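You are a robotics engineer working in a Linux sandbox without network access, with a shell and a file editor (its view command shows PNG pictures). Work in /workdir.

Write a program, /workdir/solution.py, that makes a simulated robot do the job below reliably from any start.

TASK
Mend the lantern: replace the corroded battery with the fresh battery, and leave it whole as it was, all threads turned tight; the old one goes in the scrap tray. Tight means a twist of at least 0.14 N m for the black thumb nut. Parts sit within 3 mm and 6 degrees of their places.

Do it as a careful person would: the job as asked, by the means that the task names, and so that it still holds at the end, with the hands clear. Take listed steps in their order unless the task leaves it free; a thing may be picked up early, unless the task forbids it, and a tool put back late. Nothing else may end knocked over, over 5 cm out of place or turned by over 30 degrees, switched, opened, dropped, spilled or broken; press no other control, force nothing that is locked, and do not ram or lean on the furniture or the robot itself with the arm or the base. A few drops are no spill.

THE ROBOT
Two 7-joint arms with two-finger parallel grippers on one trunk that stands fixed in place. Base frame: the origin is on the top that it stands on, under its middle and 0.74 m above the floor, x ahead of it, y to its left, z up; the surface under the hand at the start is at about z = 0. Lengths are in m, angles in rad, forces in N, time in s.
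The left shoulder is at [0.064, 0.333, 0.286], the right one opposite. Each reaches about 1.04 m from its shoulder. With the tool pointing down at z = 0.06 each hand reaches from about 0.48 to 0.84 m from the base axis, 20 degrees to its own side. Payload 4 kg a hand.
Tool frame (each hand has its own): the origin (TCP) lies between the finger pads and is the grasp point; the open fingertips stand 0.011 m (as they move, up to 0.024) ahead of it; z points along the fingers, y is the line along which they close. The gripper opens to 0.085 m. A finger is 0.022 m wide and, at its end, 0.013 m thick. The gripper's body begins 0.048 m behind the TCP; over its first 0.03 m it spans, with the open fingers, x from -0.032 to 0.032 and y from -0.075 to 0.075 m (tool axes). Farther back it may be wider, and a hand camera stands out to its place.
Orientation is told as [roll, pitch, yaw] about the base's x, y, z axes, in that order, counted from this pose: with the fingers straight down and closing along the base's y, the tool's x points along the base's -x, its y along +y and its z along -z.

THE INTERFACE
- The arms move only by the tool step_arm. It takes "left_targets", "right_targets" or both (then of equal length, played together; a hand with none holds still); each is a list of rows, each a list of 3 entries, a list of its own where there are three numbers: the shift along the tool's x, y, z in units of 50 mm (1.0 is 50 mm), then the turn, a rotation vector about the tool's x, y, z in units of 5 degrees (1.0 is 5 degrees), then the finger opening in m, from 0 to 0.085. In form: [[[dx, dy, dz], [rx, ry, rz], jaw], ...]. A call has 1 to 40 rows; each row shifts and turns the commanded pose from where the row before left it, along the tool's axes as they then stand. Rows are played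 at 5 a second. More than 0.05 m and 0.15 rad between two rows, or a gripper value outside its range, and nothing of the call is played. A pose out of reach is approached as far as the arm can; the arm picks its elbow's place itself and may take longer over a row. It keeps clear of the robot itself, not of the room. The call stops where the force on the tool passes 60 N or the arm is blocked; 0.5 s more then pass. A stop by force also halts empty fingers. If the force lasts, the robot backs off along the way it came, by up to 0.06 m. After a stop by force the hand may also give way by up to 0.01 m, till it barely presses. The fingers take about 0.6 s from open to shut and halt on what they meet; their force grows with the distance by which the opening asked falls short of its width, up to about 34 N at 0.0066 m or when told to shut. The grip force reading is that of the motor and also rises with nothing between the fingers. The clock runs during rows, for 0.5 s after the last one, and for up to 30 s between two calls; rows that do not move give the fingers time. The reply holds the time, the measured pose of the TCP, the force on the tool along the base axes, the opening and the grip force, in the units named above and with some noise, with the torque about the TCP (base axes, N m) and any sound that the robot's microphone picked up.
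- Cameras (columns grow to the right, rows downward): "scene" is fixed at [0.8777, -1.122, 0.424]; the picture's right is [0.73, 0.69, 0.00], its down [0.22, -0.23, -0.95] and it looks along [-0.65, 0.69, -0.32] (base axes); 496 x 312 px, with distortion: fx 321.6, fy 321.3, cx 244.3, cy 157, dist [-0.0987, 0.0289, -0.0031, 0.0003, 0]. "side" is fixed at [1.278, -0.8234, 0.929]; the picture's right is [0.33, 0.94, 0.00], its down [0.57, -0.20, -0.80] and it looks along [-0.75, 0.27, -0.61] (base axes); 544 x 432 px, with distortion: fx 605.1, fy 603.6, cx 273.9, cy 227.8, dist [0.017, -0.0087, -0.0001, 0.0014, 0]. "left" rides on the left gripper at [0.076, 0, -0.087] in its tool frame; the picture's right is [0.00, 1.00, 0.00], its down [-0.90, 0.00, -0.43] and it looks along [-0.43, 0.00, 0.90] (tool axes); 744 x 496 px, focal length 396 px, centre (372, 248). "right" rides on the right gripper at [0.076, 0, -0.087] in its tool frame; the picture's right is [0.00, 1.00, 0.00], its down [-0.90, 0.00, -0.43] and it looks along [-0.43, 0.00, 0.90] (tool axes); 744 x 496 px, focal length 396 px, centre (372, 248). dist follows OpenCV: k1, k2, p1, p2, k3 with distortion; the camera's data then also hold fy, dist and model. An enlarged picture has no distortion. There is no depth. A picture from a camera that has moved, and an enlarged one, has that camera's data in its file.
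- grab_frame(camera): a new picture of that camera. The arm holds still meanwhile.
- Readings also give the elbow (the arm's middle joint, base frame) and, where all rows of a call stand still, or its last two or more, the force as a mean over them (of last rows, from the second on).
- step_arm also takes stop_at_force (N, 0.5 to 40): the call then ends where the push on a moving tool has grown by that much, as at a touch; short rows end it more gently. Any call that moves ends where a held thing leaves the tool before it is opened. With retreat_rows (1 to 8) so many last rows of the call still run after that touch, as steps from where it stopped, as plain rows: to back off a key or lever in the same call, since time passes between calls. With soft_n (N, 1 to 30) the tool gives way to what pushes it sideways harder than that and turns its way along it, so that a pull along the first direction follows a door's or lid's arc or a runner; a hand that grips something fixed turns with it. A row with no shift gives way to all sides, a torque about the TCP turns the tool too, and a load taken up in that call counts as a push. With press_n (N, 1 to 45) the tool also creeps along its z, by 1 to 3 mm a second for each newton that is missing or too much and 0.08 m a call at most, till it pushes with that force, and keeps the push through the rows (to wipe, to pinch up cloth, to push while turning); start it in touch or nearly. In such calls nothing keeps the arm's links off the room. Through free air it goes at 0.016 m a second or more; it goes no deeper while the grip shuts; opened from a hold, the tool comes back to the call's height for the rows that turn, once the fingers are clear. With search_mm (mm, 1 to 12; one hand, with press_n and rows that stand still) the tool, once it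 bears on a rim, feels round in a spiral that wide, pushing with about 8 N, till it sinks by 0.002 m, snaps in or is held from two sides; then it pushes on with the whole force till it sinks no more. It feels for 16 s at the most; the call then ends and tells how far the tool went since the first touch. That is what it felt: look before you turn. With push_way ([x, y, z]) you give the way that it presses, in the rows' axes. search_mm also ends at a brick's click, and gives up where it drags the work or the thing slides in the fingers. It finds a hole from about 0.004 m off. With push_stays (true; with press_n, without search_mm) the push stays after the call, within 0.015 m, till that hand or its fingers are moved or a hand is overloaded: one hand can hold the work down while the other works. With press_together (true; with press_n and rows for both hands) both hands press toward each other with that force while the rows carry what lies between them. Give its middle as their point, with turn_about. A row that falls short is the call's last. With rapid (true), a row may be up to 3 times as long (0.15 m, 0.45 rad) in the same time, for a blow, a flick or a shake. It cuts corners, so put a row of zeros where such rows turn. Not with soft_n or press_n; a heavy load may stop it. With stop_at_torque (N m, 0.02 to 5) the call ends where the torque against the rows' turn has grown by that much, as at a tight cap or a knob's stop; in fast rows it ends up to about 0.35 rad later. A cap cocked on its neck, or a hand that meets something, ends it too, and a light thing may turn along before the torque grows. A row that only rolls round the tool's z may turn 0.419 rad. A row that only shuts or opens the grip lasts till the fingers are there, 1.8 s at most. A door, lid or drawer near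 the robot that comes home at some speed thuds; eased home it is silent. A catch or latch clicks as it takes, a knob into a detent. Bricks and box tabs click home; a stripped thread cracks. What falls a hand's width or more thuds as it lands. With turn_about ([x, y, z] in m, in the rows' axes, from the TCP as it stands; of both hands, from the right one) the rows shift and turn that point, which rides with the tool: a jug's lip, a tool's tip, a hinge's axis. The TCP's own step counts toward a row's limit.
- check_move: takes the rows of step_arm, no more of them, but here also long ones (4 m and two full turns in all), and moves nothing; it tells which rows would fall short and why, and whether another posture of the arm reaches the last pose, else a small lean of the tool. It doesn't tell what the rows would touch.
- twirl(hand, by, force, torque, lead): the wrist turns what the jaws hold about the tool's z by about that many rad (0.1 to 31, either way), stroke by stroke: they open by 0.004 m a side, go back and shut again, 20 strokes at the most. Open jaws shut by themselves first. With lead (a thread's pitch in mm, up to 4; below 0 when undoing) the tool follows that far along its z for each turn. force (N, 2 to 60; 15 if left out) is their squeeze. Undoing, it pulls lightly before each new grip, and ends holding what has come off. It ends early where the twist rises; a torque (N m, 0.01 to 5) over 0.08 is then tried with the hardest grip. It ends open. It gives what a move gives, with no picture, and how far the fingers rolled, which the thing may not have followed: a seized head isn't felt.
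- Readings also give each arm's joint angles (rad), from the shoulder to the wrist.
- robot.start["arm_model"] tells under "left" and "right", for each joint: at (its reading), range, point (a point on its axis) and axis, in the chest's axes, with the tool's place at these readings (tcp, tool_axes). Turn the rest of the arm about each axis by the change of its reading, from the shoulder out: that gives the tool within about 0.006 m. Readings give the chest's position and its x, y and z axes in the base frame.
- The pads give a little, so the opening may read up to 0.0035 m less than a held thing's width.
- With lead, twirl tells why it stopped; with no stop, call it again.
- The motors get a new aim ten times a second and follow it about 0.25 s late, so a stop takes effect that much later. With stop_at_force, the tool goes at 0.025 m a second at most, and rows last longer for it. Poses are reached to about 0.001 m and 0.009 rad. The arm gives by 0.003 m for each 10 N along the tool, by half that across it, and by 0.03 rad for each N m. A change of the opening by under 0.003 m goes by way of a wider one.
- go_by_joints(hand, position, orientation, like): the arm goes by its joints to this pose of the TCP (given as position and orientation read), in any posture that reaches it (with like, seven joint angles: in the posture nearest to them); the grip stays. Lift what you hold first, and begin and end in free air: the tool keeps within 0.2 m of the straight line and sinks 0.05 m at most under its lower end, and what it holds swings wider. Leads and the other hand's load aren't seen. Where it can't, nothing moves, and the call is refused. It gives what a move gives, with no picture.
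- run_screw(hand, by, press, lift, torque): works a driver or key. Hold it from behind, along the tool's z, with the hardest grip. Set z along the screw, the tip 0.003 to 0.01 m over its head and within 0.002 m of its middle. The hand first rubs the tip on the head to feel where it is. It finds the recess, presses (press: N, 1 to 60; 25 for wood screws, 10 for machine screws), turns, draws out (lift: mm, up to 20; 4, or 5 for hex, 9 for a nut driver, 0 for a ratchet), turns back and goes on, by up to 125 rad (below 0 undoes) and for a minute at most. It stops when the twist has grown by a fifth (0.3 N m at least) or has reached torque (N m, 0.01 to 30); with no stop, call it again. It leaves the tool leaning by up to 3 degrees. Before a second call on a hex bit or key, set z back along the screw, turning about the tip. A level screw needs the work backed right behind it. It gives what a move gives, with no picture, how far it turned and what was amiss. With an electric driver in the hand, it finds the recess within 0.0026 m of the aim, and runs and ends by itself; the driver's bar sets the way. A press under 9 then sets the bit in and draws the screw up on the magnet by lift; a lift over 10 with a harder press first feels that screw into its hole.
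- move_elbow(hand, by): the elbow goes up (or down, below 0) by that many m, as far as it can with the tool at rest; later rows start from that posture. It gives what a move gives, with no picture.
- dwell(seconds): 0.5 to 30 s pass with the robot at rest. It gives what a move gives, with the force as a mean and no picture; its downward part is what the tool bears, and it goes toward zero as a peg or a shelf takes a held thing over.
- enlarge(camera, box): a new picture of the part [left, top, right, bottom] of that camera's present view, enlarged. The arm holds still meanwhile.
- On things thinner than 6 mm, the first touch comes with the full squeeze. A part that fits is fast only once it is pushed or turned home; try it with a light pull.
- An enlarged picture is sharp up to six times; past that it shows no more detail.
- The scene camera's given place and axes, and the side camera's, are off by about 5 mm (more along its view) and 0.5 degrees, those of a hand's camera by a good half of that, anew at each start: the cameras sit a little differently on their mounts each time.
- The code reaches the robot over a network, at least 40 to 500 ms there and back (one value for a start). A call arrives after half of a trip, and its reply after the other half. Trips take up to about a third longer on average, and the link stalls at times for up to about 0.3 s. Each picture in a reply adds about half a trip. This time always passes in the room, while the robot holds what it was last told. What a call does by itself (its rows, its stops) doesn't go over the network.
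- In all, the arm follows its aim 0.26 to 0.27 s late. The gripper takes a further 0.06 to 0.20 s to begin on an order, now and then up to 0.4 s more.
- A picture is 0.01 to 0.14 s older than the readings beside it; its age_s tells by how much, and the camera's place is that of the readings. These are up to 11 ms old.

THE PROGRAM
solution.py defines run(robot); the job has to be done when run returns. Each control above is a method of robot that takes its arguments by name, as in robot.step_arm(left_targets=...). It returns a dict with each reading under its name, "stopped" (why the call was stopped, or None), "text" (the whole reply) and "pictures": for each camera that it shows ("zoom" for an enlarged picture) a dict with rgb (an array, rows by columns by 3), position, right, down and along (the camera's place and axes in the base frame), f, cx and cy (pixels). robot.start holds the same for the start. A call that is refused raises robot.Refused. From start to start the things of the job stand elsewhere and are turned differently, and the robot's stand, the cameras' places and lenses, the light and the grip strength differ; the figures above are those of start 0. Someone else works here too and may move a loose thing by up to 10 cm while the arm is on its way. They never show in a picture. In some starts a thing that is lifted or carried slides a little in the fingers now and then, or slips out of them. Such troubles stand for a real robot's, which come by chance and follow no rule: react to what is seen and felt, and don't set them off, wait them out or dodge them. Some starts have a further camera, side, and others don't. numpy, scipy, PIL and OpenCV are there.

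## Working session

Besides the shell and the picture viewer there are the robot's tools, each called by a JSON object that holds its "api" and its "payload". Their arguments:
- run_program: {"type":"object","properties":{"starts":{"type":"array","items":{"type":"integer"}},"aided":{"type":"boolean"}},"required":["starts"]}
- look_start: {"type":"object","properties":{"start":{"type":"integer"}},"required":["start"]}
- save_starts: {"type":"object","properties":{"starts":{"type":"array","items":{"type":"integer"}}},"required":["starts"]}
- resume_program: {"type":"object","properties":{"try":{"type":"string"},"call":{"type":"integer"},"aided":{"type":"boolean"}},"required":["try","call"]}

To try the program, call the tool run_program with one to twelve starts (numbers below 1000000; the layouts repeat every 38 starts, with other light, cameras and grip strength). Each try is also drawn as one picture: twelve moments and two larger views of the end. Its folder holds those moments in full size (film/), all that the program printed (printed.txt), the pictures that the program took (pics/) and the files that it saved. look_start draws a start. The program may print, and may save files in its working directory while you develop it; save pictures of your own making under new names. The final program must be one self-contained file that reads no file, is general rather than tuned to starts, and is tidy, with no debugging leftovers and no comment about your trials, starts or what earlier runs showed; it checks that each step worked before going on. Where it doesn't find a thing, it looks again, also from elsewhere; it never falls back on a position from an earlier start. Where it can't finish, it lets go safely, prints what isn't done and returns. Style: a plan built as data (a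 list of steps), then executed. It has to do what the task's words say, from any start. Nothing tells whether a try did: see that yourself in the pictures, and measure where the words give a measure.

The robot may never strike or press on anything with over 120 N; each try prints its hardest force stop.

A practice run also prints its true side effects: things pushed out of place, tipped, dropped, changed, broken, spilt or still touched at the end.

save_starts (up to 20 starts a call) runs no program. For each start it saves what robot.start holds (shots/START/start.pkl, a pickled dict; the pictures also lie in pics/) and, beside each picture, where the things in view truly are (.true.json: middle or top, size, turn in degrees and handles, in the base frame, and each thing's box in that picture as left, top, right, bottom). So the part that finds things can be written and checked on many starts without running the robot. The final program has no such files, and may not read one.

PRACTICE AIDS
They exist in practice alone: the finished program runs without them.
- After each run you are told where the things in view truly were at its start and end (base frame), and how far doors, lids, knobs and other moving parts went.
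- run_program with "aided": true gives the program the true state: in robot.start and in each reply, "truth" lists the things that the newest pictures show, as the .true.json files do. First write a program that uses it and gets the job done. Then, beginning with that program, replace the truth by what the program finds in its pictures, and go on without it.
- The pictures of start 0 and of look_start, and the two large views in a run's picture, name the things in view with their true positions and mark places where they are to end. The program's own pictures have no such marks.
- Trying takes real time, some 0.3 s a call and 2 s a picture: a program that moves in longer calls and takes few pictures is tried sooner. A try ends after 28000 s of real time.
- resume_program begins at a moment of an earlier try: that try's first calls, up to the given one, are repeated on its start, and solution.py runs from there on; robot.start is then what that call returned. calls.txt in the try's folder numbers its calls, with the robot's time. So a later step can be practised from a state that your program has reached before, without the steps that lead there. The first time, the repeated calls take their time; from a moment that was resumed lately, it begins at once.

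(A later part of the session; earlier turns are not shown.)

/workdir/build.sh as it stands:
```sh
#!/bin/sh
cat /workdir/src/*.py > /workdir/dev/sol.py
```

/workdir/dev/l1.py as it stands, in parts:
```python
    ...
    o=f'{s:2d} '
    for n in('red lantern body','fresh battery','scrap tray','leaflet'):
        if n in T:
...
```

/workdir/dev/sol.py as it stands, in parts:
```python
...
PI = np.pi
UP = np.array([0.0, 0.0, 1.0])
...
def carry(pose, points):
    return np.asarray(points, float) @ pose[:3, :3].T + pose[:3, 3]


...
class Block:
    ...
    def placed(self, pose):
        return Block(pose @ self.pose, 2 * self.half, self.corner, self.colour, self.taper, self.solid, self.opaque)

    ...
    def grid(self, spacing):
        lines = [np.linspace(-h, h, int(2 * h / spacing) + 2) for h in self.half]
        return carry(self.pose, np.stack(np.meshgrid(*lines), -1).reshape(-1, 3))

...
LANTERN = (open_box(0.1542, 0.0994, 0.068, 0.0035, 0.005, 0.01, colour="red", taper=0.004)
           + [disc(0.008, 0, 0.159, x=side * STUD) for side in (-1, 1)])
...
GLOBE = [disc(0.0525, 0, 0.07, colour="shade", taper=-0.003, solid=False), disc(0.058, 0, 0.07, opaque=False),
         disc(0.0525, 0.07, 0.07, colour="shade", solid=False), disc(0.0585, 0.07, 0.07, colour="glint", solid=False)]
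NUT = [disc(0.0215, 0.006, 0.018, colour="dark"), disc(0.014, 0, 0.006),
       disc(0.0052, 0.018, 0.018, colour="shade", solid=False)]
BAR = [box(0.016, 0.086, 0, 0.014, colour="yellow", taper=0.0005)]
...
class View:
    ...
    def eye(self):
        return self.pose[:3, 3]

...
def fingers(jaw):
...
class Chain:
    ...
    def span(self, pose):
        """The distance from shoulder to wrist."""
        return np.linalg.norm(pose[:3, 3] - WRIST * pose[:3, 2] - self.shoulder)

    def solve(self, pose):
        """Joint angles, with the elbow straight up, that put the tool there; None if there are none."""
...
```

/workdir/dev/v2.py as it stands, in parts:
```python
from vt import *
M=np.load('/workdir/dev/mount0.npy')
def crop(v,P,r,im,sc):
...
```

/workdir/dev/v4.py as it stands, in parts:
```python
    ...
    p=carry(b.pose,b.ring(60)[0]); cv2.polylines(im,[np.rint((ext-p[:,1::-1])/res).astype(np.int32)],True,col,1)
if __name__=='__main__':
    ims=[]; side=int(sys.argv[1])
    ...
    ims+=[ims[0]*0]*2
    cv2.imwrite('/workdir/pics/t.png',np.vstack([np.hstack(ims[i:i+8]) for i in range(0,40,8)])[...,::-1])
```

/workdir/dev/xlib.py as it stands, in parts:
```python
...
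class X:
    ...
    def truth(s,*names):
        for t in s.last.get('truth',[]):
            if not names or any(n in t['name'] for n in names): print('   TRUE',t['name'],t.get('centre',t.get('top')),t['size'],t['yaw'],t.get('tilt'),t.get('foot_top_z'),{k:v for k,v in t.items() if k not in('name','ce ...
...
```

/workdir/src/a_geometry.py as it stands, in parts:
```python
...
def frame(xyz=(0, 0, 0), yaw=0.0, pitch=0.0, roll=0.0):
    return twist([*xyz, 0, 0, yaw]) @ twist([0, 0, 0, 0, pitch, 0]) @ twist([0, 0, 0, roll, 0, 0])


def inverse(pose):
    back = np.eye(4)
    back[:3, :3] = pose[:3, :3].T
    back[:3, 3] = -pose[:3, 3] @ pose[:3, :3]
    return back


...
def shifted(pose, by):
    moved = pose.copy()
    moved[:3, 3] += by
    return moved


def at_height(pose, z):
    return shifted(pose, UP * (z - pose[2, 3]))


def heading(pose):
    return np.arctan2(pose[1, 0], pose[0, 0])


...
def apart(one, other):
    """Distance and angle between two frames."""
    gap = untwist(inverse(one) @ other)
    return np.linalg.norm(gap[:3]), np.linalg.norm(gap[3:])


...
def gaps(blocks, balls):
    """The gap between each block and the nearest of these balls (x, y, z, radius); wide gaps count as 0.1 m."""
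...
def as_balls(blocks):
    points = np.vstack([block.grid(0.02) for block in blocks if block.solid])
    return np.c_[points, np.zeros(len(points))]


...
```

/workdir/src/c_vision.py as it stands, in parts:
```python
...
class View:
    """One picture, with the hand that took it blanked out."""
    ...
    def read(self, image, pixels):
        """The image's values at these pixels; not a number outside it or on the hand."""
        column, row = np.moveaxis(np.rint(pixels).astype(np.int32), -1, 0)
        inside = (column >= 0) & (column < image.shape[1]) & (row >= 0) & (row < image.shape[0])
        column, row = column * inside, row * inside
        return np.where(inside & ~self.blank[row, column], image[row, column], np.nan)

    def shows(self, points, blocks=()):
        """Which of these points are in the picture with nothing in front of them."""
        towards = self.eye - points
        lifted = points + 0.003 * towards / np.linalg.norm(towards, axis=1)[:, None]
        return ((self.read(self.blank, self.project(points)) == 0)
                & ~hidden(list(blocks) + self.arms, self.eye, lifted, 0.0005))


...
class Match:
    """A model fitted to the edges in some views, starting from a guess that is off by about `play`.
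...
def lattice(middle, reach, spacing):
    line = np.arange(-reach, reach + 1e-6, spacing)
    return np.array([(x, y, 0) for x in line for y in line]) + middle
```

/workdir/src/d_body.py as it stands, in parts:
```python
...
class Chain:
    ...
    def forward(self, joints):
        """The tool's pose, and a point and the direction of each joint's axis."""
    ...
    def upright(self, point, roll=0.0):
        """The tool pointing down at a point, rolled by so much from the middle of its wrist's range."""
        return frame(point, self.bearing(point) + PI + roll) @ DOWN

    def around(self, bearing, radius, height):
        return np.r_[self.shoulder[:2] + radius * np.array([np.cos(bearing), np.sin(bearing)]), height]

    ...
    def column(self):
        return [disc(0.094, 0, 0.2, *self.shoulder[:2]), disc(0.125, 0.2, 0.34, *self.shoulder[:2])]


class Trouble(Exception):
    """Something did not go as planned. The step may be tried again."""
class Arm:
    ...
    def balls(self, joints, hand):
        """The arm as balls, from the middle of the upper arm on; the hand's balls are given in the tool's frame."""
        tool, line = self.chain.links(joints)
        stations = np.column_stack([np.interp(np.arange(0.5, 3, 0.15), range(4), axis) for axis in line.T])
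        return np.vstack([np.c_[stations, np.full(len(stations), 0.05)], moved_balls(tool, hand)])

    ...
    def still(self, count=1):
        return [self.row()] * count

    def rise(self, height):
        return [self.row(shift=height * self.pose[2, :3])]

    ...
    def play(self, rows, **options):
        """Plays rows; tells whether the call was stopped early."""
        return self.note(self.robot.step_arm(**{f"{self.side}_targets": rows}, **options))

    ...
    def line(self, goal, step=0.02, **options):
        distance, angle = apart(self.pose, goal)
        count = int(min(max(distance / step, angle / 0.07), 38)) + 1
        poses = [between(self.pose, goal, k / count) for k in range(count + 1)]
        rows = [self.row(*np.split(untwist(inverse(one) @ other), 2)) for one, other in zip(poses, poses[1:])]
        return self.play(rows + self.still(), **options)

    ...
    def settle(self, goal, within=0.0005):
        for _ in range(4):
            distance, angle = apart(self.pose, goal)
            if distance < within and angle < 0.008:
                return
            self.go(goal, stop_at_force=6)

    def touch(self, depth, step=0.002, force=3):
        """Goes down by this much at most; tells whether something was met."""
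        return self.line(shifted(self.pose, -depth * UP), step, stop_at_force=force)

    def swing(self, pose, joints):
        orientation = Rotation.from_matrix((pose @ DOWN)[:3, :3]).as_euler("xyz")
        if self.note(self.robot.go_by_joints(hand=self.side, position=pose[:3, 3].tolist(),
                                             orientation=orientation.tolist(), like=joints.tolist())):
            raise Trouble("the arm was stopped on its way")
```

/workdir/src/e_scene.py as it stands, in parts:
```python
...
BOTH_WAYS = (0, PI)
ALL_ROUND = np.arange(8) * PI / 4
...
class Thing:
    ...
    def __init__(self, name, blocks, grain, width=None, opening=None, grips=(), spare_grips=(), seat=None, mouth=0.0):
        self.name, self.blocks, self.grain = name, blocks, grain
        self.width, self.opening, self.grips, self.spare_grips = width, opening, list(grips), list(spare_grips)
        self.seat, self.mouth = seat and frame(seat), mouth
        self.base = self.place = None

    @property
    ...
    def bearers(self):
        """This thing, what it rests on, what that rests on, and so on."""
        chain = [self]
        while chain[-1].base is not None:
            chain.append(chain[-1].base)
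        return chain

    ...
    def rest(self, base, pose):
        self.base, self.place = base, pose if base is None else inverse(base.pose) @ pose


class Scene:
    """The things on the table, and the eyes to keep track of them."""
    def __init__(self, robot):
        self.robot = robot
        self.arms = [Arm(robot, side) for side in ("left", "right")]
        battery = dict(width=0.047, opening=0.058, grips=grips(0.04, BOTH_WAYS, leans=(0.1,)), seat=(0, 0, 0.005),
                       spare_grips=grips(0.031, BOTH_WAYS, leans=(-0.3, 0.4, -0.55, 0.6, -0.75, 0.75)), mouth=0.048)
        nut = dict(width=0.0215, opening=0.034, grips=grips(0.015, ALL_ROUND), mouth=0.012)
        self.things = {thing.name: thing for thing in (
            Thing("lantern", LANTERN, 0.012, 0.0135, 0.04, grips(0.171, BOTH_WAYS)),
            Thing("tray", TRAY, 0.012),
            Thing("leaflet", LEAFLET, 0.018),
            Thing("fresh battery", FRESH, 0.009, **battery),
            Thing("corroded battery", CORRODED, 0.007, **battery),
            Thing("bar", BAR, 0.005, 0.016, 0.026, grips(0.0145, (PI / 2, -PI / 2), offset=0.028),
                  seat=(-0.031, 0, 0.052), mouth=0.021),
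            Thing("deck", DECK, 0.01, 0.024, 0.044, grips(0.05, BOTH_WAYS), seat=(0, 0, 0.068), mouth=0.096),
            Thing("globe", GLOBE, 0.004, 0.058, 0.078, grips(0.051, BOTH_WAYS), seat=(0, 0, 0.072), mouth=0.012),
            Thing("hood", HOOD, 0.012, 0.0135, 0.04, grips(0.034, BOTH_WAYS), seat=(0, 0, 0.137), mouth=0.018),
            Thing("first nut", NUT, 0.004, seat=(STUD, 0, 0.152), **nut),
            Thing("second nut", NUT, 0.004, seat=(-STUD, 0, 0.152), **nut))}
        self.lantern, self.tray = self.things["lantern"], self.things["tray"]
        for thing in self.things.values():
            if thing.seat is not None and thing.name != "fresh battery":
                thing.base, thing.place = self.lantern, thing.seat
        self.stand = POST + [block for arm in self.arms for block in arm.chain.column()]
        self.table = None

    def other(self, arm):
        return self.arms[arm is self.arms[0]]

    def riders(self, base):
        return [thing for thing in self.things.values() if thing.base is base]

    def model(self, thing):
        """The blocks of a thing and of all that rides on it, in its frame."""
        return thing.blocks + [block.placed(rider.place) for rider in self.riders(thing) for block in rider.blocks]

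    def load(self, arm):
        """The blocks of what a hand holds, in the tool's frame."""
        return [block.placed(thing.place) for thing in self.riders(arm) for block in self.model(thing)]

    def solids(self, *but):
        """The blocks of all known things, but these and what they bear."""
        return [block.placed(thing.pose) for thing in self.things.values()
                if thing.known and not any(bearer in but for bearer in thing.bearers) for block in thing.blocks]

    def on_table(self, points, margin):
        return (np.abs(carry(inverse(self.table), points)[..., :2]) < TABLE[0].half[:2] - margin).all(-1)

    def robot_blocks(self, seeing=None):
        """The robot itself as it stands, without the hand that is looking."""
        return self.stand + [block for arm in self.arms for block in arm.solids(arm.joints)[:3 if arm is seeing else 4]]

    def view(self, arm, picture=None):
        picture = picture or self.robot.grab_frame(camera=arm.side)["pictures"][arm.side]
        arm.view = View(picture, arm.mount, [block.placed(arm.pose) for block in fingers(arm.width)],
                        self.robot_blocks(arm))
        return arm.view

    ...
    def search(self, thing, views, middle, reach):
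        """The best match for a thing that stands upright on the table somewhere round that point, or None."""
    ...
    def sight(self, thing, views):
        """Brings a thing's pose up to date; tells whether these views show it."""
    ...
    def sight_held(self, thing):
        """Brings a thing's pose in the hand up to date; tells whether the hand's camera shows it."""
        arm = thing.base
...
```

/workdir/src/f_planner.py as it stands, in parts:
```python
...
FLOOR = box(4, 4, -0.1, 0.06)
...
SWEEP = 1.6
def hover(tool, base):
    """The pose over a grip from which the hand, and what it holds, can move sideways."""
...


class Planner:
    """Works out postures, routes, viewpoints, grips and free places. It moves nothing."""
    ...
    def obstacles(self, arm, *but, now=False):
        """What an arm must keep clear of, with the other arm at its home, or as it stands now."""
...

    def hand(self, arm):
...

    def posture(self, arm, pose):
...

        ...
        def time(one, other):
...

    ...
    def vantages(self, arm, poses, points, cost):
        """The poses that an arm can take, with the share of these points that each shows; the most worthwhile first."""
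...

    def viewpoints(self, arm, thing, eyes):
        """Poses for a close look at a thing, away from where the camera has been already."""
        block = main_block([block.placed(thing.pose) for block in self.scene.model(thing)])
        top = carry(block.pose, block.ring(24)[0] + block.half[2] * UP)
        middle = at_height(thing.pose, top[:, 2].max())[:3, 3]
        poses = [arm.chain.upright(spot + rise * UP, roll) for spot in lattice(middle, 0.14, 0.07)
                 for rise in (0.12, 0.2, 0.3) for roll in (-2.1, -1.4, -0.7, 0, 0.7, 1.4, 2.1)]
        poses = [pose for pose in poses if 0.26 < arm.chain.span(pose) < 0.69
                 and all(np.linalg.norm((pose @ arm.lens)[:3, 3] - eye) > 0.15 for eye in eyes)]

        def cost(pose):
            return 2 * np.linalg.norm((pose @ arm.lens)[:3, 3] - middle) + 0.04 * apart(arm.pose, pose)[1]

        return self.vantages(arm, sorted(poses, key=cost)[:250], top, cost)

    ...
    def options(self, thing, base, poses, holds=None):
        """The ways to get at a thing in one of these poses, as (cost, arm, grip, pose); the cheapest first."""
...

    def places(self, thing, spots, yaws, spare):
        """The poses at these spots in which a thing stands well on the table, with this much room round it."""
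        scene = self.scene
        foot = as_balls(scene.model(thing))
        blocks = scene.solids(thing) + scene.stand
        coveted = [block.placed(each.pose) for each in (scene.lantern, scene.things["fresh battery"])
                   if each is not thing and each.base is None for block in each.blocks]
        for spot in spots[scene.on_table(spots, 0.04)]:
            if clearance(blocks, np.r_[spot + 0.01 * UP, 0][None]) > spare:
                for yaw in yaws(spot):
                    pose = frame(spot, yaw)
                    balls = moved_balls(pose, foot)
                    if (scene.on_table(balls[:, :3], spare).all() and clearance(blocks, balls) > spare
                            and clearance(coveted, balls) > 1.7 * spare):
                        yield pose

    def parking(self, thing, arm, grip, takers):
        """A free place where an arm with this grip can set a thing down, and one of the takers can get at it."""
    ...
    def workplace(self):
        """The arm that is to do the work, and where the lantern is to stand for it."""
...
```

```bash
cd /workdir && cat > src/g_job.py <<'E'


# ---------------------------------------------------------------- the job

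NUDGES = [(0, 0), (-0.001, 0), (0.001, 0), (0, 0.001), (0, -0.001), (-0.002, 0), (0.002, 0)]
PITCH = 0.0008
NUT_HELD, NUT_LOOSE = 0.018, 0.032
TIGHT = 0.22


class Job:
    """The steps of the plan, and the skills that they are made of. A step that raises Trouble can be done again."""

    def __init__(self, robot):
        self.robot, self.scene = robot, Scene(robot)
        self.planner = Planner(self.scene)
        self.lantern, self.tray, self.things = self.scene.lantern, self.scene.tray, self.scene.things
        self.overviews, self.origin = [], None

    # -- moving about

    def move(self, arm, goal):
        distance, angle = apart(arm.pose, goal)
        if distance < 0.02 and angle < 0.2:
            return arm.go(goal)
        route = self.planner.route(arm, goal)
        try:
            for pose, joints in route or ():
                arm.swing(pose, joints)
        except self.robot.Refused:
            route = None
        if route is None:
            self.planner.refused.append((arm.side, goal))
            raise Trouble("the arm found no way")

    def stow(self, arm):
        home = arm.chain.forward(arm.home)[0]
        if apart(arm.pose, home)[0] > 0.02:
            self.move(arm, home)

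    def travel(self, arm, goal):
        self.stow(self.scene.other(arm))
        self.move(arm, goal)

    # -- looking

    def find_table(self):
        scene = self.scene
        self.overviews = [scene.view(arm) for arm in scene.arms]
        self.overviews += [View(self.robot.grab_frame(camera=name)["pictures"][name], arms=scene.robot_blocks())
                           for name in self.robot.start["pictures"] if name not in ("left", "right")]
        scene.find_table(self.overviews)
        for arm in scene.arms:
            arm.home = self.planner.home(arm)

    def scan(self):
        """Takes pictures from above that together show the table as far as the arms reach."""
        scene, views = self.scene, []
        cells = lattice(np.zeros(3), 1, 0.05)
        cells = cells[[min(arm.chain.radius(cell) for arm in scene.arms) < 0.7 for cell in cells]]
        unseen = np.ones(len(cells), bool)
        while len(views) < 7:
            wanted = cells[unseen & scene.on_table(cells, 0.02)]
            offers = [(share * len(wanted) - 8 * (arm is not self.planner.worker), share * len(wanted), arm, pose)
                      for arm in scene.arms if len(wanted)
                      for share, pose in itertools.islice(self.planner.overlooks(arm, wanted, self.overviews), 1)]
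            _, gain, arm, pose = max(offers, key=lambda offer: offer[0], default=(0, 0, None, None))
            if gain < 12:
                break
            self.travel(arm, pose)
            views.append(scene.view(arm))
            self.overviews.append(views[-1])
            unseen &= ~(views[-1].shows(cells, scene.solids()) & (np.linalg.norm(cells - views[-1].eye, axis=1) < 0.75))
        return views

    def find(self, *names):
        """Searches the whole table for things."""
        views = self.scan()
        for thing in (self.things[name] for name in names):
            matches = [self.scene.search(thing, [view], np.zeros(3), 1) for view in views]
            best = max(filter(None, matches), key=lambda match: match.worth, default=None)
            if best is None:
                raise Trouble(f"the {thing.name} is not to be seen")
            thing.rest(None, best.pose)

    def survey(self):
        self.find("tray", "lantern", "leaflet", "fresh battery")
        self.scene.find_table(self.overviews)
        self.planner.ground = FLOOR

    def look_at(self, thing, arm=None, count=1):
        """Looks at a thing closely, from as many sides as it takes."""
        arms, views = [arm] if arm else sorted(self.scene.arms, key=lambda each: each is not self.planner.worker), []
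        for _ in range(count + 2):
            offers = ((each, pose) for each in arms for share, pose in itertools.islice(
                self.planner.viewpoints(each, thing, [view.eye for view in views]), 1) if share > 0.3)
            arm, pose = next(offers, (None, None))
            if arm is None:
                break
            self.travel(arm, pose)
            views.append(self.scene.view(arm))
            if len(views) >= count and self.scene.sight(thing, views[-count:]):
                return
        self.find(thing.bearers[-1].name)
        raise Trouble(f"the {thing.name} was not where it had been")

    def calibrate(self):
        """Fits the mount of the working hand's camera, from pictures of the lantern on all sides."""
        arm, views = self.planner.worker, []
        for roll, height in ((-2.1, 0.26), (-0.7, 0.34), (0.7, 0.26), (2.1, 0.34)):
            poses = [arm.chain.upright(spot + height * UP, roll) for spot in lattice(self.lantern.pose[:3, 3], 0.06, 0.03)]
            for _, pose in itertools.islice(self.planner.vantages(
                    arm, poses, self.lantern.pose[None, :3, 3] + 0.15 * UP,
                    lambda pose: np.linalg.norm(pose[:2, 3] - self.lantern.pose[:2, 3])), 1):
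                self.travel(arm, pose)
                views.append(self.scene.view(arm))
        if len(views) < 3 or not self.scene.sight(self.lantern, views[:1]):
            self.look_at(self.lantern)
            raise Trouble("the lantern could not be seen from all sides")
        match = Match(self.scene.model(self.lantern), self.lantern.pose, views, self.scene.solids(self.lantern),
                      reaches=(24, 14, 8, 4, 3, 3), calibrate=True)
        if match.share < 0.7:
            raise Trouble("the pictures of the lantern do not agree")
        self.lantern.rest(None, match.pose)
        arm.mount = views[0].mount

    def find_contacts(self):
        """Finds out which way round the battery and its bar lie in the open lantern."""
        bar, old, fresh = (self.things[name] for name in ("bar", "corroded battery", "fresh battery"))
        self.look_at(self.lantern, self.planner.worker)
        view = self.planner.worker.view
        fits = [Match(BAR, self.lantern.pose @ frame(yaw=turn) @ bar.seat, [view], []) for turn in BOTH_WAYS]
        if fits[0].good == fits[1].good:
            raise Trouble("the bar is not to be seen")
        for thing in (bar, old, fresh):
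            thing.seat = frame(yaw=PI * fits[1].good) @ thing.seat
        bar.place, old.place = bar.seat, old.seat

    # -- taking and putting

    def reach_for(self, thing, arm, grip):
        """Brings the open fingers round a thing, and watches it on the way."""
        planned = thing.pose
        self.travel(arm, hover(planned @ grip, thing.base))
        arm.grip(thing.opening)
        if not self.scene.sight(thing, [self.scene.view(arm)]):
            self.look_at(thing)
            self.travel(arm, hover(thing.pose @ grip, thing.base))
        depth = as_balls(self.scene.model(thing))[:, 2].max() - grip[2, 3] + 0.04
        for height in (depth, 0):
            distance, angle = apart(planned, thing.pose)
            if distance > 0.012 or angle > 0.15 and not thing.round:
                raise Trouble(f"the {thing.name} has moved")
            arm.go(shifted(thing.pose @ grip, height * UP), step=0.005, stop_at_force=3)
            planned = thing.pose
            self.scene.sight(thing, [self.scene.view(arm)])
            if height:
                arm.settle(shifted(thing.pose @ grip, height * UP), 0.001)
        if apart(planned, thing.pose)[0] > 0.004:
            raise Trouble(f"the {thing.name} has moved")
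        arm.settle(thing.pose @ grip, 0.0007)

    def check_grip(self, thing, arm):
        if abs(arm.width - thing.width) > 0.003:
            raise Trouble(f"the {thing.name} is not between the fingers")

    def take(self, thing, arm, grip, lift=None):
        base = thing.base
        threaded = base is self.lantern and thing.blocks is NUT
        if threaded:
            grip = inverse(thing.pose) @ arm.chain.upright((thing.pose @ grip)[:3, 3], -SWEEP)
        self.reach_for(thing, arm, grip)
        arm.grip(thing.width - 0.009)
        self.check_grip(thing, arm)
        if threaded:
            self.unscrew(thing, arm)
        thing.rest(arm, thing.pose)
        thing.place[1, 3] = 0
        top = hover(arm.pose, base) if lift is None else shifted(arm.pose, lift * UP)
        if base is self.lantern:
            arm.go(shifted(arm.pose, thing.mouth * UP), step=0.005, stop_at_force=14)
        arm.go(top, step=0.01)
        self.check_grip(thing, arm)
        self.scene.sight_held(thing)

    def lower(self, thing, goal, mouth, nudges):
        """Lowers the held thing to a pose by feel, from `mouth` above it; tries a little aside where it catches."""
        arm = thing.base
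        arm.go(shifted(goal, mouth * UP) @ inverse(thing.place), step=0.005, stop_at_force=3)
        self.scene.sight_held(thing)
        for nudge in nudges:
            arm.settle(goal @ frame((*nudge, mouth)) @ inverse(thing.place))
            met = arm.touch(mouth + 0.006)
            self.check_grip(thing, arm)
            if met and thing.pose[2, 3] - goal[2, 3] < 0.0025:
                return
        raise Trouble(f"the {thing.name} does not go down to its place")

    def release(self, thing, base):
        arm, pose = thing.base, thing.pose
        arm.grip(thing.opening)
        height = 0 if base is None else thing.seat[2, 3] if base is self.lantern else 0.004
        thing.rest(base, frame((*pose[:2, 3], height), heading(pose)))
        arm.go(shifted(arm.pose, 0.04 * UP), step=0.005, stop_at_force=6)
        arm.go(hover(shifted(arm.pose, -0.04 * UP), base), step=0.01)

    def put(self, thing, base, place):
        """Puts the held thing on the table or in another thing, at a pose given in the frame of that."""
        arm = thing.base
        if base is not None:
            self.look_at(base, arm, 2 if base is self.lantern else 1)
        goal = place if base is None else base.pose @ place
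        self.travel(arm, hover(goal @ inverse(thing.place), base))
        self.check_grip(thing, arm)
        self.scene.sight_held(thing)
        if base is not self.lantern:
            self.lower(thing, goal, 0.01, NUDGES[:1])
        elif thing.blocks is NUT:
            self.screw_on(thing, arm, goal)
        else:
            self.lower(thing, goal, thing.mouth, NUDGES)
        self.release(thing, base)

    def set_aside(self, thing, takers):
        arm, grip = thing.base, inverse(thing.place)
        place = self.planner.parking(thing, arm, grip, takers or [(0, arm, grip)])
        if place is None:
            raise Trouble(f"there is no free place for the {thing.name}")
        self.put(thing, None, place)

    def bring(self, thing, base, places):
        """Brings a thing to one of these places in a base, by way of the table if no one grip serves both ends."""
        planner = self.planner
        for _ in range(4):
            goals = [base.pose @ place for place in places]
            ends = planner.options(thing, base, goals)
            takers = [(0, arm, grip) for _, arm, grip, _ in ends]
            if not thing.held:
                self.take(thing, *planner.first_grip(thing, takers))
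            arm, grip = thing.base, inverse(thing.place)
            fitting = base is not self.lantern or thing.round or any(
                each is arm and np.less(apart(grip, hold), (0.005, 0.1)).all() for _, each, hold in takers)
            ways = planner.options(thing, base, goals, [(0, arm, grip)]) if fitting else []
            if thing.round and fitting:
                ways = planner.options(thing, base, [goal @ frame(yaw=yaw) for goal in goals for yaw in ALL_ROUND],
                                       [(0, arm, grip)])
            if ways and (base is not self.lantern or arm is planner.worker):
                return self.put(thing, base, inverse(base.pose) @ ways[0][3])
            self.set_aside(thing, takers)
        raise Trouble(f"no grip takes the {thing.name} to the {base.name}")

    def haul(self, goal):
        """Carries the closed lantern by its handle, low over the table."""
        lantern = self.lantern
        way = self.planner.haul(goal)
        if way is None:
            raise Trouble("there is no way to carry the lantern")
        arm, grip, lift = way
        self.take(lantern, arm, grip, lift)
        arm.go(shifted(goal, lift * UP) @ inverse(lantern.place), step=0.008, stop_at_force=8)
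        self.check_grip(lantern, arm)
        self.lower(lantern, goal, 0.008, NUDGES[:1])
        self.release(lantern, None)

    # -- threads

    def on_thread(self, arm, rows=(), **options):
        """Plays rows with the nut in the fingers, then pulls lightly; tells whether the thread holds it."""
        arm.play(list(rows) + arm.rise(0.002) + arm.still(3), **options)
        raised = 0.002
        if arm.force[2] > -2:
            arm.play(arm.rise(0.0015) + arm.still(3))
            raised += 0.0015
        holds = arm.force[2] < -2
        if holds:
            arm.play(arm.rise(-raised))
        return holds

    def unscrew(self, nut, arm):
        offset = inverse(arm.pose) @ nut.pose
        arm.play(arm.still(2), press_n=8)
        arm.play(arm.roll(0.8, 0.1), press_n=8)
        turn = 2 * SWEEP - 0.8
        for _ in range(25):
            arm.jaw = NUT_HELD
            stroke = arm.still() + arm.roll(turn / 2) + arm.rise(PITCH * SWEEP / PI) + arm.roll(turn / 2)
            holds = self.on_thread(arm, stroke)
            self.check_grip(nut, arm)
            if not holds:
                nut.rest(nut.base, arm.pose @ offset)
                return arm.grip(nut.width - 0.009)
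            arm.jaw, turn = NUT_LOOSE, 2 * SWEEP
            arm.play(arm.still() + arm.roll(-turn))
        raise Trouble("the nut does not come off")

    def screw_on(self, nut, arm, goal):
        """Starts the held nut on its stud and runs it down till it meets the hood."""
        start = arm.chain.upright(goal[:3, 3], SWEEP + 0.4)
        goal = goal @ frame(yaw=heading(start) - heading(goal @ inverse(nut.place)))
        self.move(arm, at_height(goal @ inverse(nut.place), arm.pose[2, 3]))
        arm.go(shifted(goal, nut.mouth * UP) @ inverse(nut.place), step=0.005, stop_at_force=3)
        self.scene.sight_held(nut)
        arm.settle(shifted(goal, nut.mouth * UP) @ inverse(nut.place))
        arm.touch(nut.mouth, step=0.001)
        if nut.pose[2, 3] > goal[2, 3] + 0.006:
            arm.play(arm.still(2), press_n=5, search_mm=3)
        self.check_grip(nut, arm)
        arm.play(arm.roll(-2 * SWEEP - 0.8, 0.2), press_n=4)
        if not self.on_thread(arm):
            raise Trouble("the nut did not take the thread")
        nut.rest(self.lantern, self.lantern.pose @ nut.seat)
        back = 2 * SWEEP + 0.4
        for _ in range(25):
            arm.jaw = NUT_LOOSE
            arm.play(arm.still() + arm.roll(back))
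            arm.jaw, back = NUT_HELD, 2 * SWEEP
            if arm.play(arm.still() + arm.rise(-PITCH * SWEEP / PI) + arm.roll(-back), stop_at_torque=0.12):
                return nut.rest(arm, nut.pose)
        raise Trouble("the nut does not come down on the hood")

    def tighten(self, name):
        """Turns a nut to the torque, and takes a new grip to feel that it stays there."""
        nut, arm = self.things[name], self.planner.worker
        grip = inverse(nut.pose) @ arm.chain.upright(nut.pose[:3, 3] + 0.0295 * UP, 1.0)
        self.reach_for(nut, arm, grip)
        for _ in range(6):
            arm.grip(0)
            self.check_grip(nut, arm)
            arm.play(arm.still(2), press_n=10)
            before = arm.pose
            stopped = arm.play(arm.roll(-0.9, 0.03), press_n=10, stop_at_torque=TIGHT)
            arm.grip(nut.opening)
            if stopped and apart(before, arm.pose)[1] < 0.06:
                return arm.go(hover(arm.pose, self.lantern), step=0.01)
            if arm.joints[6] * arm.chain.sense < -1.2:
                break
        raise Trouble("the nut does not get tight")

    # -- steps

    def make_room(self):
        """Chooses the working arm, and carries the lantern to where that gets at all of it."""
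        self.look_at(self.lantern)
        if self.origin is None:
            self.origin = self.lantern.pose
        self.planner.worker, goal = self.planner.workplace()
        if goal is not None:
            self.haul(goal)

    def take_off(self, name):
        part = self.things[name]
        if part.base is self.lantern:
            self.take(part, *self.planner.first_grip(part, []))
        if part.held:
            self.set_aside(part, [])

    def scrap(self, name):
        thing = self.things[name]
        if thing.base is not self.tray:
            self.bring(thing, self.tray, [frame((0, 0, 0.004), yaw) for yaw in np.arange(12) * PI / 6])
        self.look_at(thing)
        if (np.abs(thing.place[:2, 3]) > (0.03, 0.02)).any():
            raise Trouble(f"the {name} is not well in the tray")

    def put_in(self, name):
        part = self.things[name]
        if part.base is not self.lantern:
            self.bring(part, self.lantern, [part.seat])
        self.scene.sight(part, [self.scene.view(self.planner.worker)])

    def return_lantern(self):
        self.look_at(self.lantern)
        distance, angle = apart(self.lantern.pose, self.origin)
        if distance > 0.015 or angle > 0.15:
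            self.haul(self.origin)

    def clear_hands(self):
        for arm in self.scene.arms:
            self.stow(arm)

    def recover(self):
        """After trouble: notes what has left the fingers, and lifts the hands clear."""
        for arm in self.scene.arms:
            for thing in self.scene.riders(arm):
                if abs(arm.width - thing.width) > 0.003:
                    thing.rest(None, frame(thing.pose[:3, 3] * (1, 1, 0), heading(thing.pose)))
            if not self.scene.riders(arm) and arm.jaw < arm.width + 0.005:
                arm.grip(min(arm.width + 0.012, OPEN))
            if arm.pose[2, 3] < 0.24:
                arm.line(at_height(arm.pose, 0.25), 0.005, stop_at_force=15)


PLAN = [
    ("find the table", Job.find_table),
    ("find the things on it", Job.survey),
    ("make room to work on the lantern", Job.make_room),
    ("true up the hand's camera", Job.calibrate),
    ("take off the first nut", Job.take_off, "first nut"),
    ("take off the second nut", Job.take_off, "second nut"),
    ("take off the hood", Job.take_off, "hood"),
    ("take off the globe", Job.take_off, "globe"),
    ("take off the deck", Job.take_off, "deck"),
    ("see which way the battery lies", Job.find_contacts),
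    ("take out the bar", Job.take_off, "bar"),
    ("scrap the corroded battery", Job.scrap, "corroded battery"),
    ("put in the fresh battery", Job.put_in, "fresh battery"),
    ("put back the bar", Job.put_in, "bar"),
    ("put back the deck", Job.put_in, "deck"),
    ("put back the globe", Job.put_in, "globe"),
    ("put back the hood", Job.put_in, "hood"),
    ("screw on the second nut", Job.put_in, "second nut"),
    ("screw on the first nut", Job.put_in, "first nut"),
    ("tighten the first nut", Job.tighten, "first nut"),
    ("tighten the second nut", Job.tighten, "second nut"),
    ("return the lantern to its place", Job.return_lantern),
    ("take the hands away", Job.clear_hands),
]


def run(robot):
    job = Job(robot)
    for index, (words, step, *arguments) in enumerate(PLAN):
        for _ in range(5):
            try:
                step(job, *arguments)
                break
            except Trouble as trouble:
                print(f"{words}: {trouble}")
                job.recover()
        else:
            print("Not done: " + "; ".join(words for words, *_ in PLAN[index:]))
            return
    print("The lantern is mended.")
E
python - <<'E'
p='/workdir/src/f_planner.py'; s=open(p).read()
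s=s.replace('''    def viewpoints(self''','''    def overlooks(self, arm, points, views):
        """Poses high over the table that show these points, away from where those views were taken."""
        chain = arm.chain
        poses = [chain.upright(chain.around(bearing, radius, 0.41), roll) for bearing in np.arange(-2.8, 2.9, 0.4)
                 for radius in (0.25, 0.45) for roll in (-2, -1, 0, 1, 2)]
        poses = [pose for pose in poses if self.scene.on_table(pose[:3, 3], -0.15)
                 and all(np.linalg.norm((pose @ arm.lens)[:3, 3] - view.eye) > 0.05 for view in views)]
        return self.vantages(arm, poses, points, lambda pose: 0.02 * sum(apart(arm.pose, pose)))

    def viewpoints(self''')
s=s.replace('''    def places(self''','''    def first_grip(self, thing, takers):
        """The arm and grip to take a thing with: one of the takers, or else one that can hand it on to them."""
        ways = self.options(thing, thing.base, [thing.pose])
        for _, arm, grip, _ in ways:
            if not takers or any(arm is taker and grip is hold for _, taker, hold in takers):
                return arm, grip
        for _, arm, grip, _ in ways[:4]:
            if self.parking(thing, arm, grip, takers) is not None:
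                return arm, grip
        raise Trouble(f"no hand gets at the {thing.name}")

    def places(self''')
open(p,'w').write(s)
p='/workdir/src/e_scene.py'; s=open(p).read()
s=s.replace('''        self.base = self.place = None
''','''        self.round = blocks in (NUT, GLOBE)
        self.base = self.place = None
''')
open(p,'w').write(s)
E
./build.sh; python -c "
import sys; sys.path.insert(0,'dev'); import sol"; head -c 1500 runs/020_start0/log.jsonl; ls runs/020_start0 runs/020_start0/pics | head -30; cat runs/020_start0/pics/$(ls runs/020_start0/pics | grep json | head -1)
```

```text
{"call": "step_arm", "args": {"right_targets": [[[0.000643994740679551, 0.00018399536935477054, -0.091997562013773], [0.0, 0.0, 0.0], 0.032]]}, "real": 0.6765227317810059, "reply": {"stopped": null, "text": "time: 586.7\nleft_position: [0.3717, -0.0584, 0.3502]\nleft_orientation: [-0.002, 0.0, 0.0]\nleft_contact_force: [-0.5, -0.1, -0.2]\nleft_wrist_torque: [0.01, 0.01, 0.04]\nleft_grip_width: 0.0851\nleft_finger_force: 0.1\nleft_joint angles: [0.887, 0.452, -0.007, 1.134, 0.003, 1.555, 2.248]\nleft_elbow: [0.1792, 0.1921, 0.6645]\nright_position: [0.2503, -0.4724, 0.1807]\nright_orientation: [0.002, 0.007, -2.281]\nright_contact_force: [0.1, 0.4, -0.8]\nright_wrist_torque: [-0.03, 0.01, 0.02]\nright_grip_width: 0.0317\nright_finger_force: 0.1\nright_joint angles: [-1.827, 0.695, -1.773, 2.281, 0.752, 1.148, 0.494]\nright_elbow: [-0.0179, -0.5839, 0.6115]\nright joints allow a turn about the tool's z of: [4.538, -3.316]\nchest position: [0.0, 0.0002, 0.2858]\nchest axes: [[1.0, 0.0, 0.0], [0.0, 1.0, 0.0], [0.0, 0.0, 1.0]]", "time": 586.7, "left_position": [0.3717, -0.0584, 0.3502], "left_orientation": [-0.002, 0.0, 0.0], "left_contact_force": [-0.5, -0.1, -0.2], "left_wrist_torque":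 [0.01, 0.01, 0.04], "left_grip_width": 0.0851, "left_finger_force": 0.1, "left_joint angles": [0.887, 0.452, -0.007, 1.134, 0.003, 1.555, 2.248], "left_elbow": [0.1792, 0.1921, 0.6645], "right_position": [0.2503, -0.4724, 0.1807], "right_orientation": [0.002, 0.007, -2.281], "right_contact_force":runs/020_start0:
calls.txt
film
film.png
log.jsonl
pics
printed.txt
res.txt
s_back.png
s_loose0.10.png
s_loose0.15.png
s_loose0.20.png
s_loose0.25.png
s_loose0.30.png
s_press0.20.png
s_press0.25.png
s_press0.30.png
s_press0.35.png
s_tight0.06.png
s_tight0.10.png
s_tight0.15.png
s_tight0.20.png
s_tight0.25.png
s_tight0.30.png
s_twirl.png
snap_back.pkl
snap_loose0.10.pkl
snap_loose0.15.pkl
snap_loose0.20.pkl
snap_loose0.25.pkl
{"position": [0.3141, -0.5125, 0.2672], "right": [-0.484, -0.875, -0.0059], "down": [-0.7897, 0.4338, 0.4338], "along": [-0.377, 0.2146, -0.901], "f": 395.9, "cx": 372.0, "cy": 248.0, "age_s": 0.097}
```

```bash
cd /workdir && cat > dev/fake.py <<'E'
"""Kinematic stand-in for the robot: tests the planner alone, with true places instead of pictures."""
import sys,time,pickle,os,traceback
os.environ['OMP_NUM_THREADS']='1'; os.environ['OPENBLAS_NUM_THREADS']='1'
sys.path.insert(0,'/workdir/dev')
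import sol,geo
from sol import *
cv2.setNumThreads(1)
NAMES={'lantern':'red lantern body','tray':'scrap tray','leaflet':'leaflet','fresh battery':'fresh battery'}
WORLD=pickle.load(open('/workdir/dev/world.pkl','rb')) if os.path.exists('/workdir/dev/world.pkl') else {}
class Fake:
    class Refused(Exception): pass
    def __init__(s,n): s.start=geo.load(n); s.t=0; s.pics=0; s.log=[]
    def grab_frame(s,camera): s.pics+=1; s.t+=1.4; return dict(pictures={camera:s.start['pictures'][camera]})
def line(a,goal,step=0.02,**o):
    d=apart(a.pose,goal)[0]; a.robot.t+=0.9+(d/0.025 if 'stop_at_force' in o else d/step/5)
    q=a.chain.solve(goal)
    if q is None:
        print('   line: no IK',np.round(goal[:3,3],3),round(a.chain.span(goal),3)); return True
    a.pose,a.joints=goal,q; return False
def swing(a,pose,q):
    a.robot.t+=1+3*np.abs(q-a.joints).max(); a.pose,a.joints=pose,q; a.robot.log.append((a.side,q))
def grip(a,j): a.jaw=a.width=j; a.robot.t+=1
Arm.line,Arm.swing,Arm.grip=line,swing,grip
_view=Scene.view
def view(s,arm,picture=None):
    v=_view(s,arm)
    if not hasattr(arm,'v0'): arm.v0=1
    v.given=arm.pose@arm.lens
    v2=View(dict(rgb=v.rgb,right=v.given[:3,0],down=v.given[:3,1],along=v.given[:3,2],position=v.given[:3,3],f=396,cx=372,cy=248),np.eye(4),[b.placed(arm.pose) for b in fingers(arm.width)],v.arms)
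    arm.view=v2; return v2
Scene.view=view
class M: pass
def search(s,thing,views,middle,reach):
    P=s.truth.get(thing.name)
    if P is None: return None
    m=M(); m.pose=P; m.worth=views[0].shows(carry(P,thing.blocks[0].grid(0.03))).mean()
    s.vis.setdefault(thing.name,[]).append(round(m.worth,1))
    return m if m.worth>0.5 else None
Scene.search=search
Scene.sight=lambda s,t,v:True
Scene.sight_held=lambda s,t:True
_ft=Scene.find_table
def ft(s,views):
    if s.table is None:
        if s.n in WORLD: s.table=WORLD[s.n]['table']
        else: _ft(s,views)
Scene.find_table=ft
Job.check_grip=lambda *a:None
Job.calibrate=lambda j:None
def fc(j):
    j.look_at(j.lantern,j.planner.worker)
Job.find_contacts=fc
def lower(j,thing,goal,mouth,nudges): thing.base.go(goal@inverse(thing.place),stop_at_force=3); j.robot.t+=5
Job.lower=lower
def unscrew(j,nut,arm): j.robot.t+=90; arm.go(arm.chain.upright(arm.pose[:3,3],SWEEP))
Job.unscrew=unscrew
def screw_on(j,nut,arm,goal): j.robot.t+=90; arm.go(goal@inverse(nut.place))
Job.screw_on=screw_on
def tighten(j,name):
    nut,arm=j.things[name],j.planner.worker
    j.reach_for(nut,arm,inverse(nut.pose)@arm.chain.upright(nut.pose[:3,3]+0.0295*UP,1.0)); arm.go(hover(arm.pose,j.lantern)); j.robot.t+=10
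Job.tighten=tighten
_put=Job.put
def put(j,thing,base,place):
    arm=thing.base; _put(j,thing,base,place)
    if base is None: j.notes.append('%s>%s(%.2f,%.2f)'%(thing.name[:3],arm.side[0],*thing.pose[:2,3])); j.parked.append([b.placed(thing.pose) for b in thing.blocks])
Job.put=put
def one(n,upto=99,shift=None,verbose=False):
    r=Fake(n); j=Job(r); T=geo.truth(n); s=j.scene; s.n=n; s.vis={}; j.notes=[]; j.parked=[]
    s.truth={k:frame((*T[v]['centre'][:2],0),np.radians(T[v]['yaw'])) for k,v in NAMES.items() if v in T}
    if 'leaflet' in s.truth: s.truth['leaflet']=s.truth['leaflet']
    if n in WORLD: s.truth.update({k:v for k,v in WORLD[n].items() if k!='table'})
    t0=time.time(); ok=True
    for words,step,*a in PLAN[:upto]:
        step=getattr(Job,step.__name__); t1=time.time()
        if shift is not None and 'fresh' in words: s.things['fresh battery'].place=shifted(s.things['fresh battery'].place,shift)
        for k in range(3):
            try: step(j,*a); break
            except Trouble as e: print('  ',n,words,':',e); j.recover()
        else: ok=False; break
        if 'room' in words: j.notes.append('W=%s d%.2f r%.2f'%(j.planner.worker.side[0],apart(j.origin,j.lantern.pose)[0],j.planner.worker.chain.radius(j.lantern.pose[:3,3]))); j.parked.append([b.placed(j.lantern.pose) for b in LANTERN])
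        if verbose: print(words,'t=%.0f cpu %.1f'%(r.t,time.time()-t1))
    print(n,'OK' if ok else 'FAIL','t=%.0f pics %d cpu %.0f'%(r.t,r.pics,time.time()-t0),len(j.overviews)-4,' '.join(j.notes),s.vis if upto<3 else '',flush=True)
    return j
if __name__=='__main__':
    for n in eval(sys.argv[1]): one(n,int(sys.argv[2]) if len(sys.argv)>2 else 99,verbose=len(sys.argv)>3)
E
cd dev && python fake.py [0] 99 v
```

```text
find the table t=6 cpu 5.1
find the things on it t=62 cpu 4.6
make room to work on the lantern t=118 cpu 2.9
true up the hand's camera t=118 cpu 0.0
take off the first nut t=258 cpu 1.0
take off the second nut t=393 cpu 0.8
   0 take off the hood : the arm found no way
take off the hood t=417 cpu 2.7
take off the globe t=455 cpu 0.5
   0 take off the deck : the arm found no way
take off the deck t=479 cpu 3.2
see which way the battery lies t=483 cpu 2.1
take out the bar t=531 cpu 0.9
scrap the corroded battery t=586 cpu 7.0
put in the fresh battery t=641 cpu 4.3
put back the bar t=708 cpu 4.0
   0 put back the deck : no hand gets at the deck
   0 put back the deck : no hand gets at the deck
   0 put back the deck : no hand gets at the deck
0 FAIL t=714 pics 49 cpu 39 5 W=r d0.04 r0.27 fir>r(0.46,-0.45) sec>r(0.48,-0.35) glo>r(0.46,-0.28) bar>r(0.33,-0.60) 
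```

```bash
cd /workdir/dev && python - <<'E'
s=open('fake.py').read()
s=s.replace("def grip(a,j): a.jaw=a.width=j; a.robot.t+=1","def grip(a,j):\n    a.width=j+0.009 if j<a.jaw and j>0.004 and round(j+0.009,4) in(0.047,0.0215,0.0135,0.016,0.024,0.058) else j; a.jaw=j; a.robot.t+=1")
open('fake.py','w').write(s)
E
cat > t1.py <<'E'
from fake import *
_r=Planner.route
def r(s,arm,goal):
    x=_r(s,arm,goal)
    if x is None:
        bl=s.obstacles(arm,now=True)+[s.ground]; h=s.hand(arm); q=s.posture(arm,goal)
        print('no route',np.round(arm.pose[:3,3],3),np.round(goal[:3,3],3),np.round(arm.joints,2),q)
        for qq in(arm.joints,q):
            if qq is not None:
                g=gaps(bl,arm.balls(qq,h)); print([(i,round(v,3),np.round(bl[i].pose[:3,3],2).tolist()) for i,v in enumerate(g) if v<0.04])
    return x
Planner.route=r
one(0,9)
E
python t1.py
```

```text
no route [ 0.318 -0.412  0.283] [0.16 0.07 0.15] [-0.31 -0.05  0.    1.99  0.    1.2   1.4 ] [1.32284786e+00 4.33676616e-01 0.00000000e+00 1.86082078e+00
 5.74822671e-05 8.47239934e-01 3.15420510e-03]
[]
[(14, np.float64(0.033), [0.43, -0.1, 0.13]), (37, np.float64(0.016), [-0.02, 0.0, 0.1]), (48, np.float64(0.02), [0.23, 0.21, 0.47])]
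   0 take off the hood : the arm found no way
no route [ 0.318 -0.412  0.283] [0.135 0.095 0.15 ] [-0.31 -0.05  0.    1.99  0.    1.2   1.4 ] [ 1.39321358e+00  4.69524553e-01  0.00000000e+00  1.79884897e+00
  5.96621335e-05  8.73363581e-01 -7.96905501e-01]
[]
[(37, np.float64(0.004), [-0.02, 0.0, 0.1]), (48, np.float64(0.014), [0.23, 0.21, 0.47])]
   0 take off the hood : the arm found no way
0 OK t=527 pics 28 cpu 26 5 W=r d0.04 r0.27 fir>r(0.46,-0.45) sec>r(0.48,-0.35) hoo>r(0.63,-0.35) glo>r(0.46,-0.28) dec>r(0.11,0.12) 
```

```bash
cd /workdir/dev && cat >> fake.py <<'E'
def plot(j,res=0.0033,W=480,H=300):
    s=j.scene; im=np.full((H,W,3),40,np.uint8); Ti=inverse(s.table)
    def px(p): q=carry(Ti,p); return np.rint(np.stack([W/2+q[...,0]/res,H/2-20-q[...,1]/res],-1)).astype(np.int32)
    def poly(b,c,fill=True):
        h=cv2.convexHull(px(b.grid(0.01)))
        cv2.fillConvexPoly(im,h,c) if fill else cv2.polylines(im,[h],True,c,1)
    poly(TABLE[0].placed(s.table),(170,170,170))
    for a in s.arms:
        for r in(0.25,0.65): cv2.circle(im,tuple(px(a.chain.shoulder).tolist()),int(r/res),(120,120,120),1)
        poly(a.chain.column()[0],(255,255,255)); poly(a.solids(a.home)[3],(90,90,90),False)
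    for b in POST[:2]: poly(b,(0,0,0))
    for k,c in(('leaflet',(200,230,230)),('tray',(255,80,0)),('fresh battery',(30,30,30)),('lantern',(0,0,220))):
        if k in s.truth:
            for b in s.things[k].blocks[:2]: poly(b.placed(s.truth[k]),c)
    for P in j.parked: poly(max(P,key=lambda b:b.half[0]*b.half[1]),(0,120,0) if len(P)<8 else (0,0,255),False)
    cv2.putText(im,'%d %s'%(s.n,j.notes[0] if j.notes else ''),(3,H-8),0,0.5,(0,255,255),1)
    return im
def work(a):
    try: return plot(one(*a))
    except Exception: traceback.print_exc(); print(a,'CRASH'); return np.zeros((300,480,3),np.uint8)
def many(ns,upto=99,shift=None):
    from multiprocessing import Pool
    with Pool(2) as p: ims=p.map(work,[(n,upto,shift) for n in ns],1)
    while len(ims)%4: ims.append(ims[0]*0)
    cv2.imwrite('/workdir/pics/t.png',np.vstack([np.hstack(ims[i:i+4]) for i in range(0,len(ims),4)]))
E
python - <<'E'
s=open('/workdir/dev/fake.py').read()
i=s.index("if __name__=='__main__':"); k=s.index("def plot(")
s=s[:i]+s[k:]+'''if __name__=='__main__':
    if len(sys.argv)>3: one(eval(sys.argv[1])[0],int(sys.argv[2]),verbose=True)
    else: many(eval(sys.argv[1]),int(sys.argv[2]) if len(sys.argv)>2 else 99)
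'''
open('/workdir/dev/fake.py','w').write(s)
E
time python fake.py "[0,1,3,4,5,6,7,8,10,11,12,13,16,19,20,25]" 2>&1 | cut -c1-250
```

```text
1 OK t=1272 pics 88 cpu 56 4 W=r d0.06 r0.27 fir>r(0.38,-0.60) sec>r(0.33,-0.65) hoo>r(0.58,-0.38) glo>r(0.41,-0.70) dec>r(0.31,-0.20) bar>r(0.18,0.07) 
   0 take off the hood : the arm found no way
   0 take off the hood : the arm found no way
0 OK t=1309 pics 89 cpu 56 5 W=r d0.04 r0.27 fir>r(0.46,-0.45) sec>r(0.48,-0.35) hoo>r(0.63,-0.35) glo>r(0.46,-0.28) dec>r(0.11,0.12) bar>r(0.33,-0.60) 
   4 take off the hood : the arm found no way
   4 take off the hood : the arm found no way
   4 take off the hood : the arm found no way
4 FAIL t=412 pics 22 cpu 13 5 W=r d0.06 r0.26 fir>r(0.49,-0.31) sec>r(0.44,-0.26) 
   3 take off the deck : the arm found no way
   3 put back the deck : the arm found no way
3 OK t=1230 pics 82 cpu 42 4 W=l d0.00 r0.32 fir>l(0.43,0.53) sec>l(0.48,0.48) hoo>l(0.38,0.66) glo>l(0.56,0.41) dec>l(0.26,-0.04) bar>l(0.51,0.56) 
   6 find the things on it : the arm found no way
   6 find the things on it : the arm found no way
   6 find the things on it : the arm found no way
6 FAIL t=112 pics 12 cpu 14 8  
5 OK t=1329 pics 89 cpu 52 5 W=r d0.32 r0.54 fir>r(0.36,-0.45) sec>r(0.56,-0.30) hoo>r(0.66,-0.28) glo>r(0.49,-0.73) dec>r(0.54,-0.08) bar>r(0.24,-0.55) 
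   7 take off the hood : the arm found no way
   7 take off the hood : the arm found no way
   7 take off the hood : the arm found no way
7 FAIL t=420 pics 22 cpu 18 5 W=r d0.06 r0.27 fir>r(0.49,-0.33) sec>r(0.29,0.02) 
   8 find the things on it : the arm found no way
   8 find the things on it : the arm found no way
   8 find the things on it : the arm found no way
8 FAIL t=107 pics 12 cpu 12 8  
   10 take off the hood : the arm found no way
   10 take off the hood : the arm found no way
   10 take off the hood : the arm found no way
10 FAIL t=419 pics 22 cpu 14 5 W=r d0.11 r0.26 fir>r(0.49,-0.28) sec>r(0.29,0.02) 
   11 find the things on it : the leaflet is not to be seen
   11 find the things on it : the arm found no way
   11 find the things on it : the arm found no way
11 FAIL t=149 pics 13 cpu 19 9  
   12 find the things on it : the arm found no way
   12 find the things on it : the arm found no way
   12 find the things on it : the arm found no way
12 FAIL t=92 pics 9 cpu 10 5  
   13 find the things on it : the arm found no way
   13 find the things on it : the arm found no way
   13 find the things on it : the arm found no way
13 FAIL t=107 pics 12 cpu 11 8  
   16 find the things on it : the arm found no way
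   16 find the things on it : the arm found no way
   16 find the things on it : the arm found no way
16 FAIL t=114 pics 12 cpu 11 8  
   20 find the things on it : the arm found no way
   20 find the things on it : the tray is not to be seen
   20 find the things on it : the tray is not to be seen
20 FAIL t=169 pics 15 cpu 13 11  
   19 find the things on it : the leaflet is not to be seen
   19 find the things on it : the leaflet is not to be seen
   19 find the things on it : the arm found no way
19 FAIL t=207 pics 19 cpu 24 15  
   25 find the things on it : the arm found no way
   25 find the things on it : the arm found no way
   25 find the things on it : the arm found no way
25 FAIL t=86 pics 8 cpu 11 4  
real	3m10.412s
user	6m13.462s
sys	0m0.698s
```

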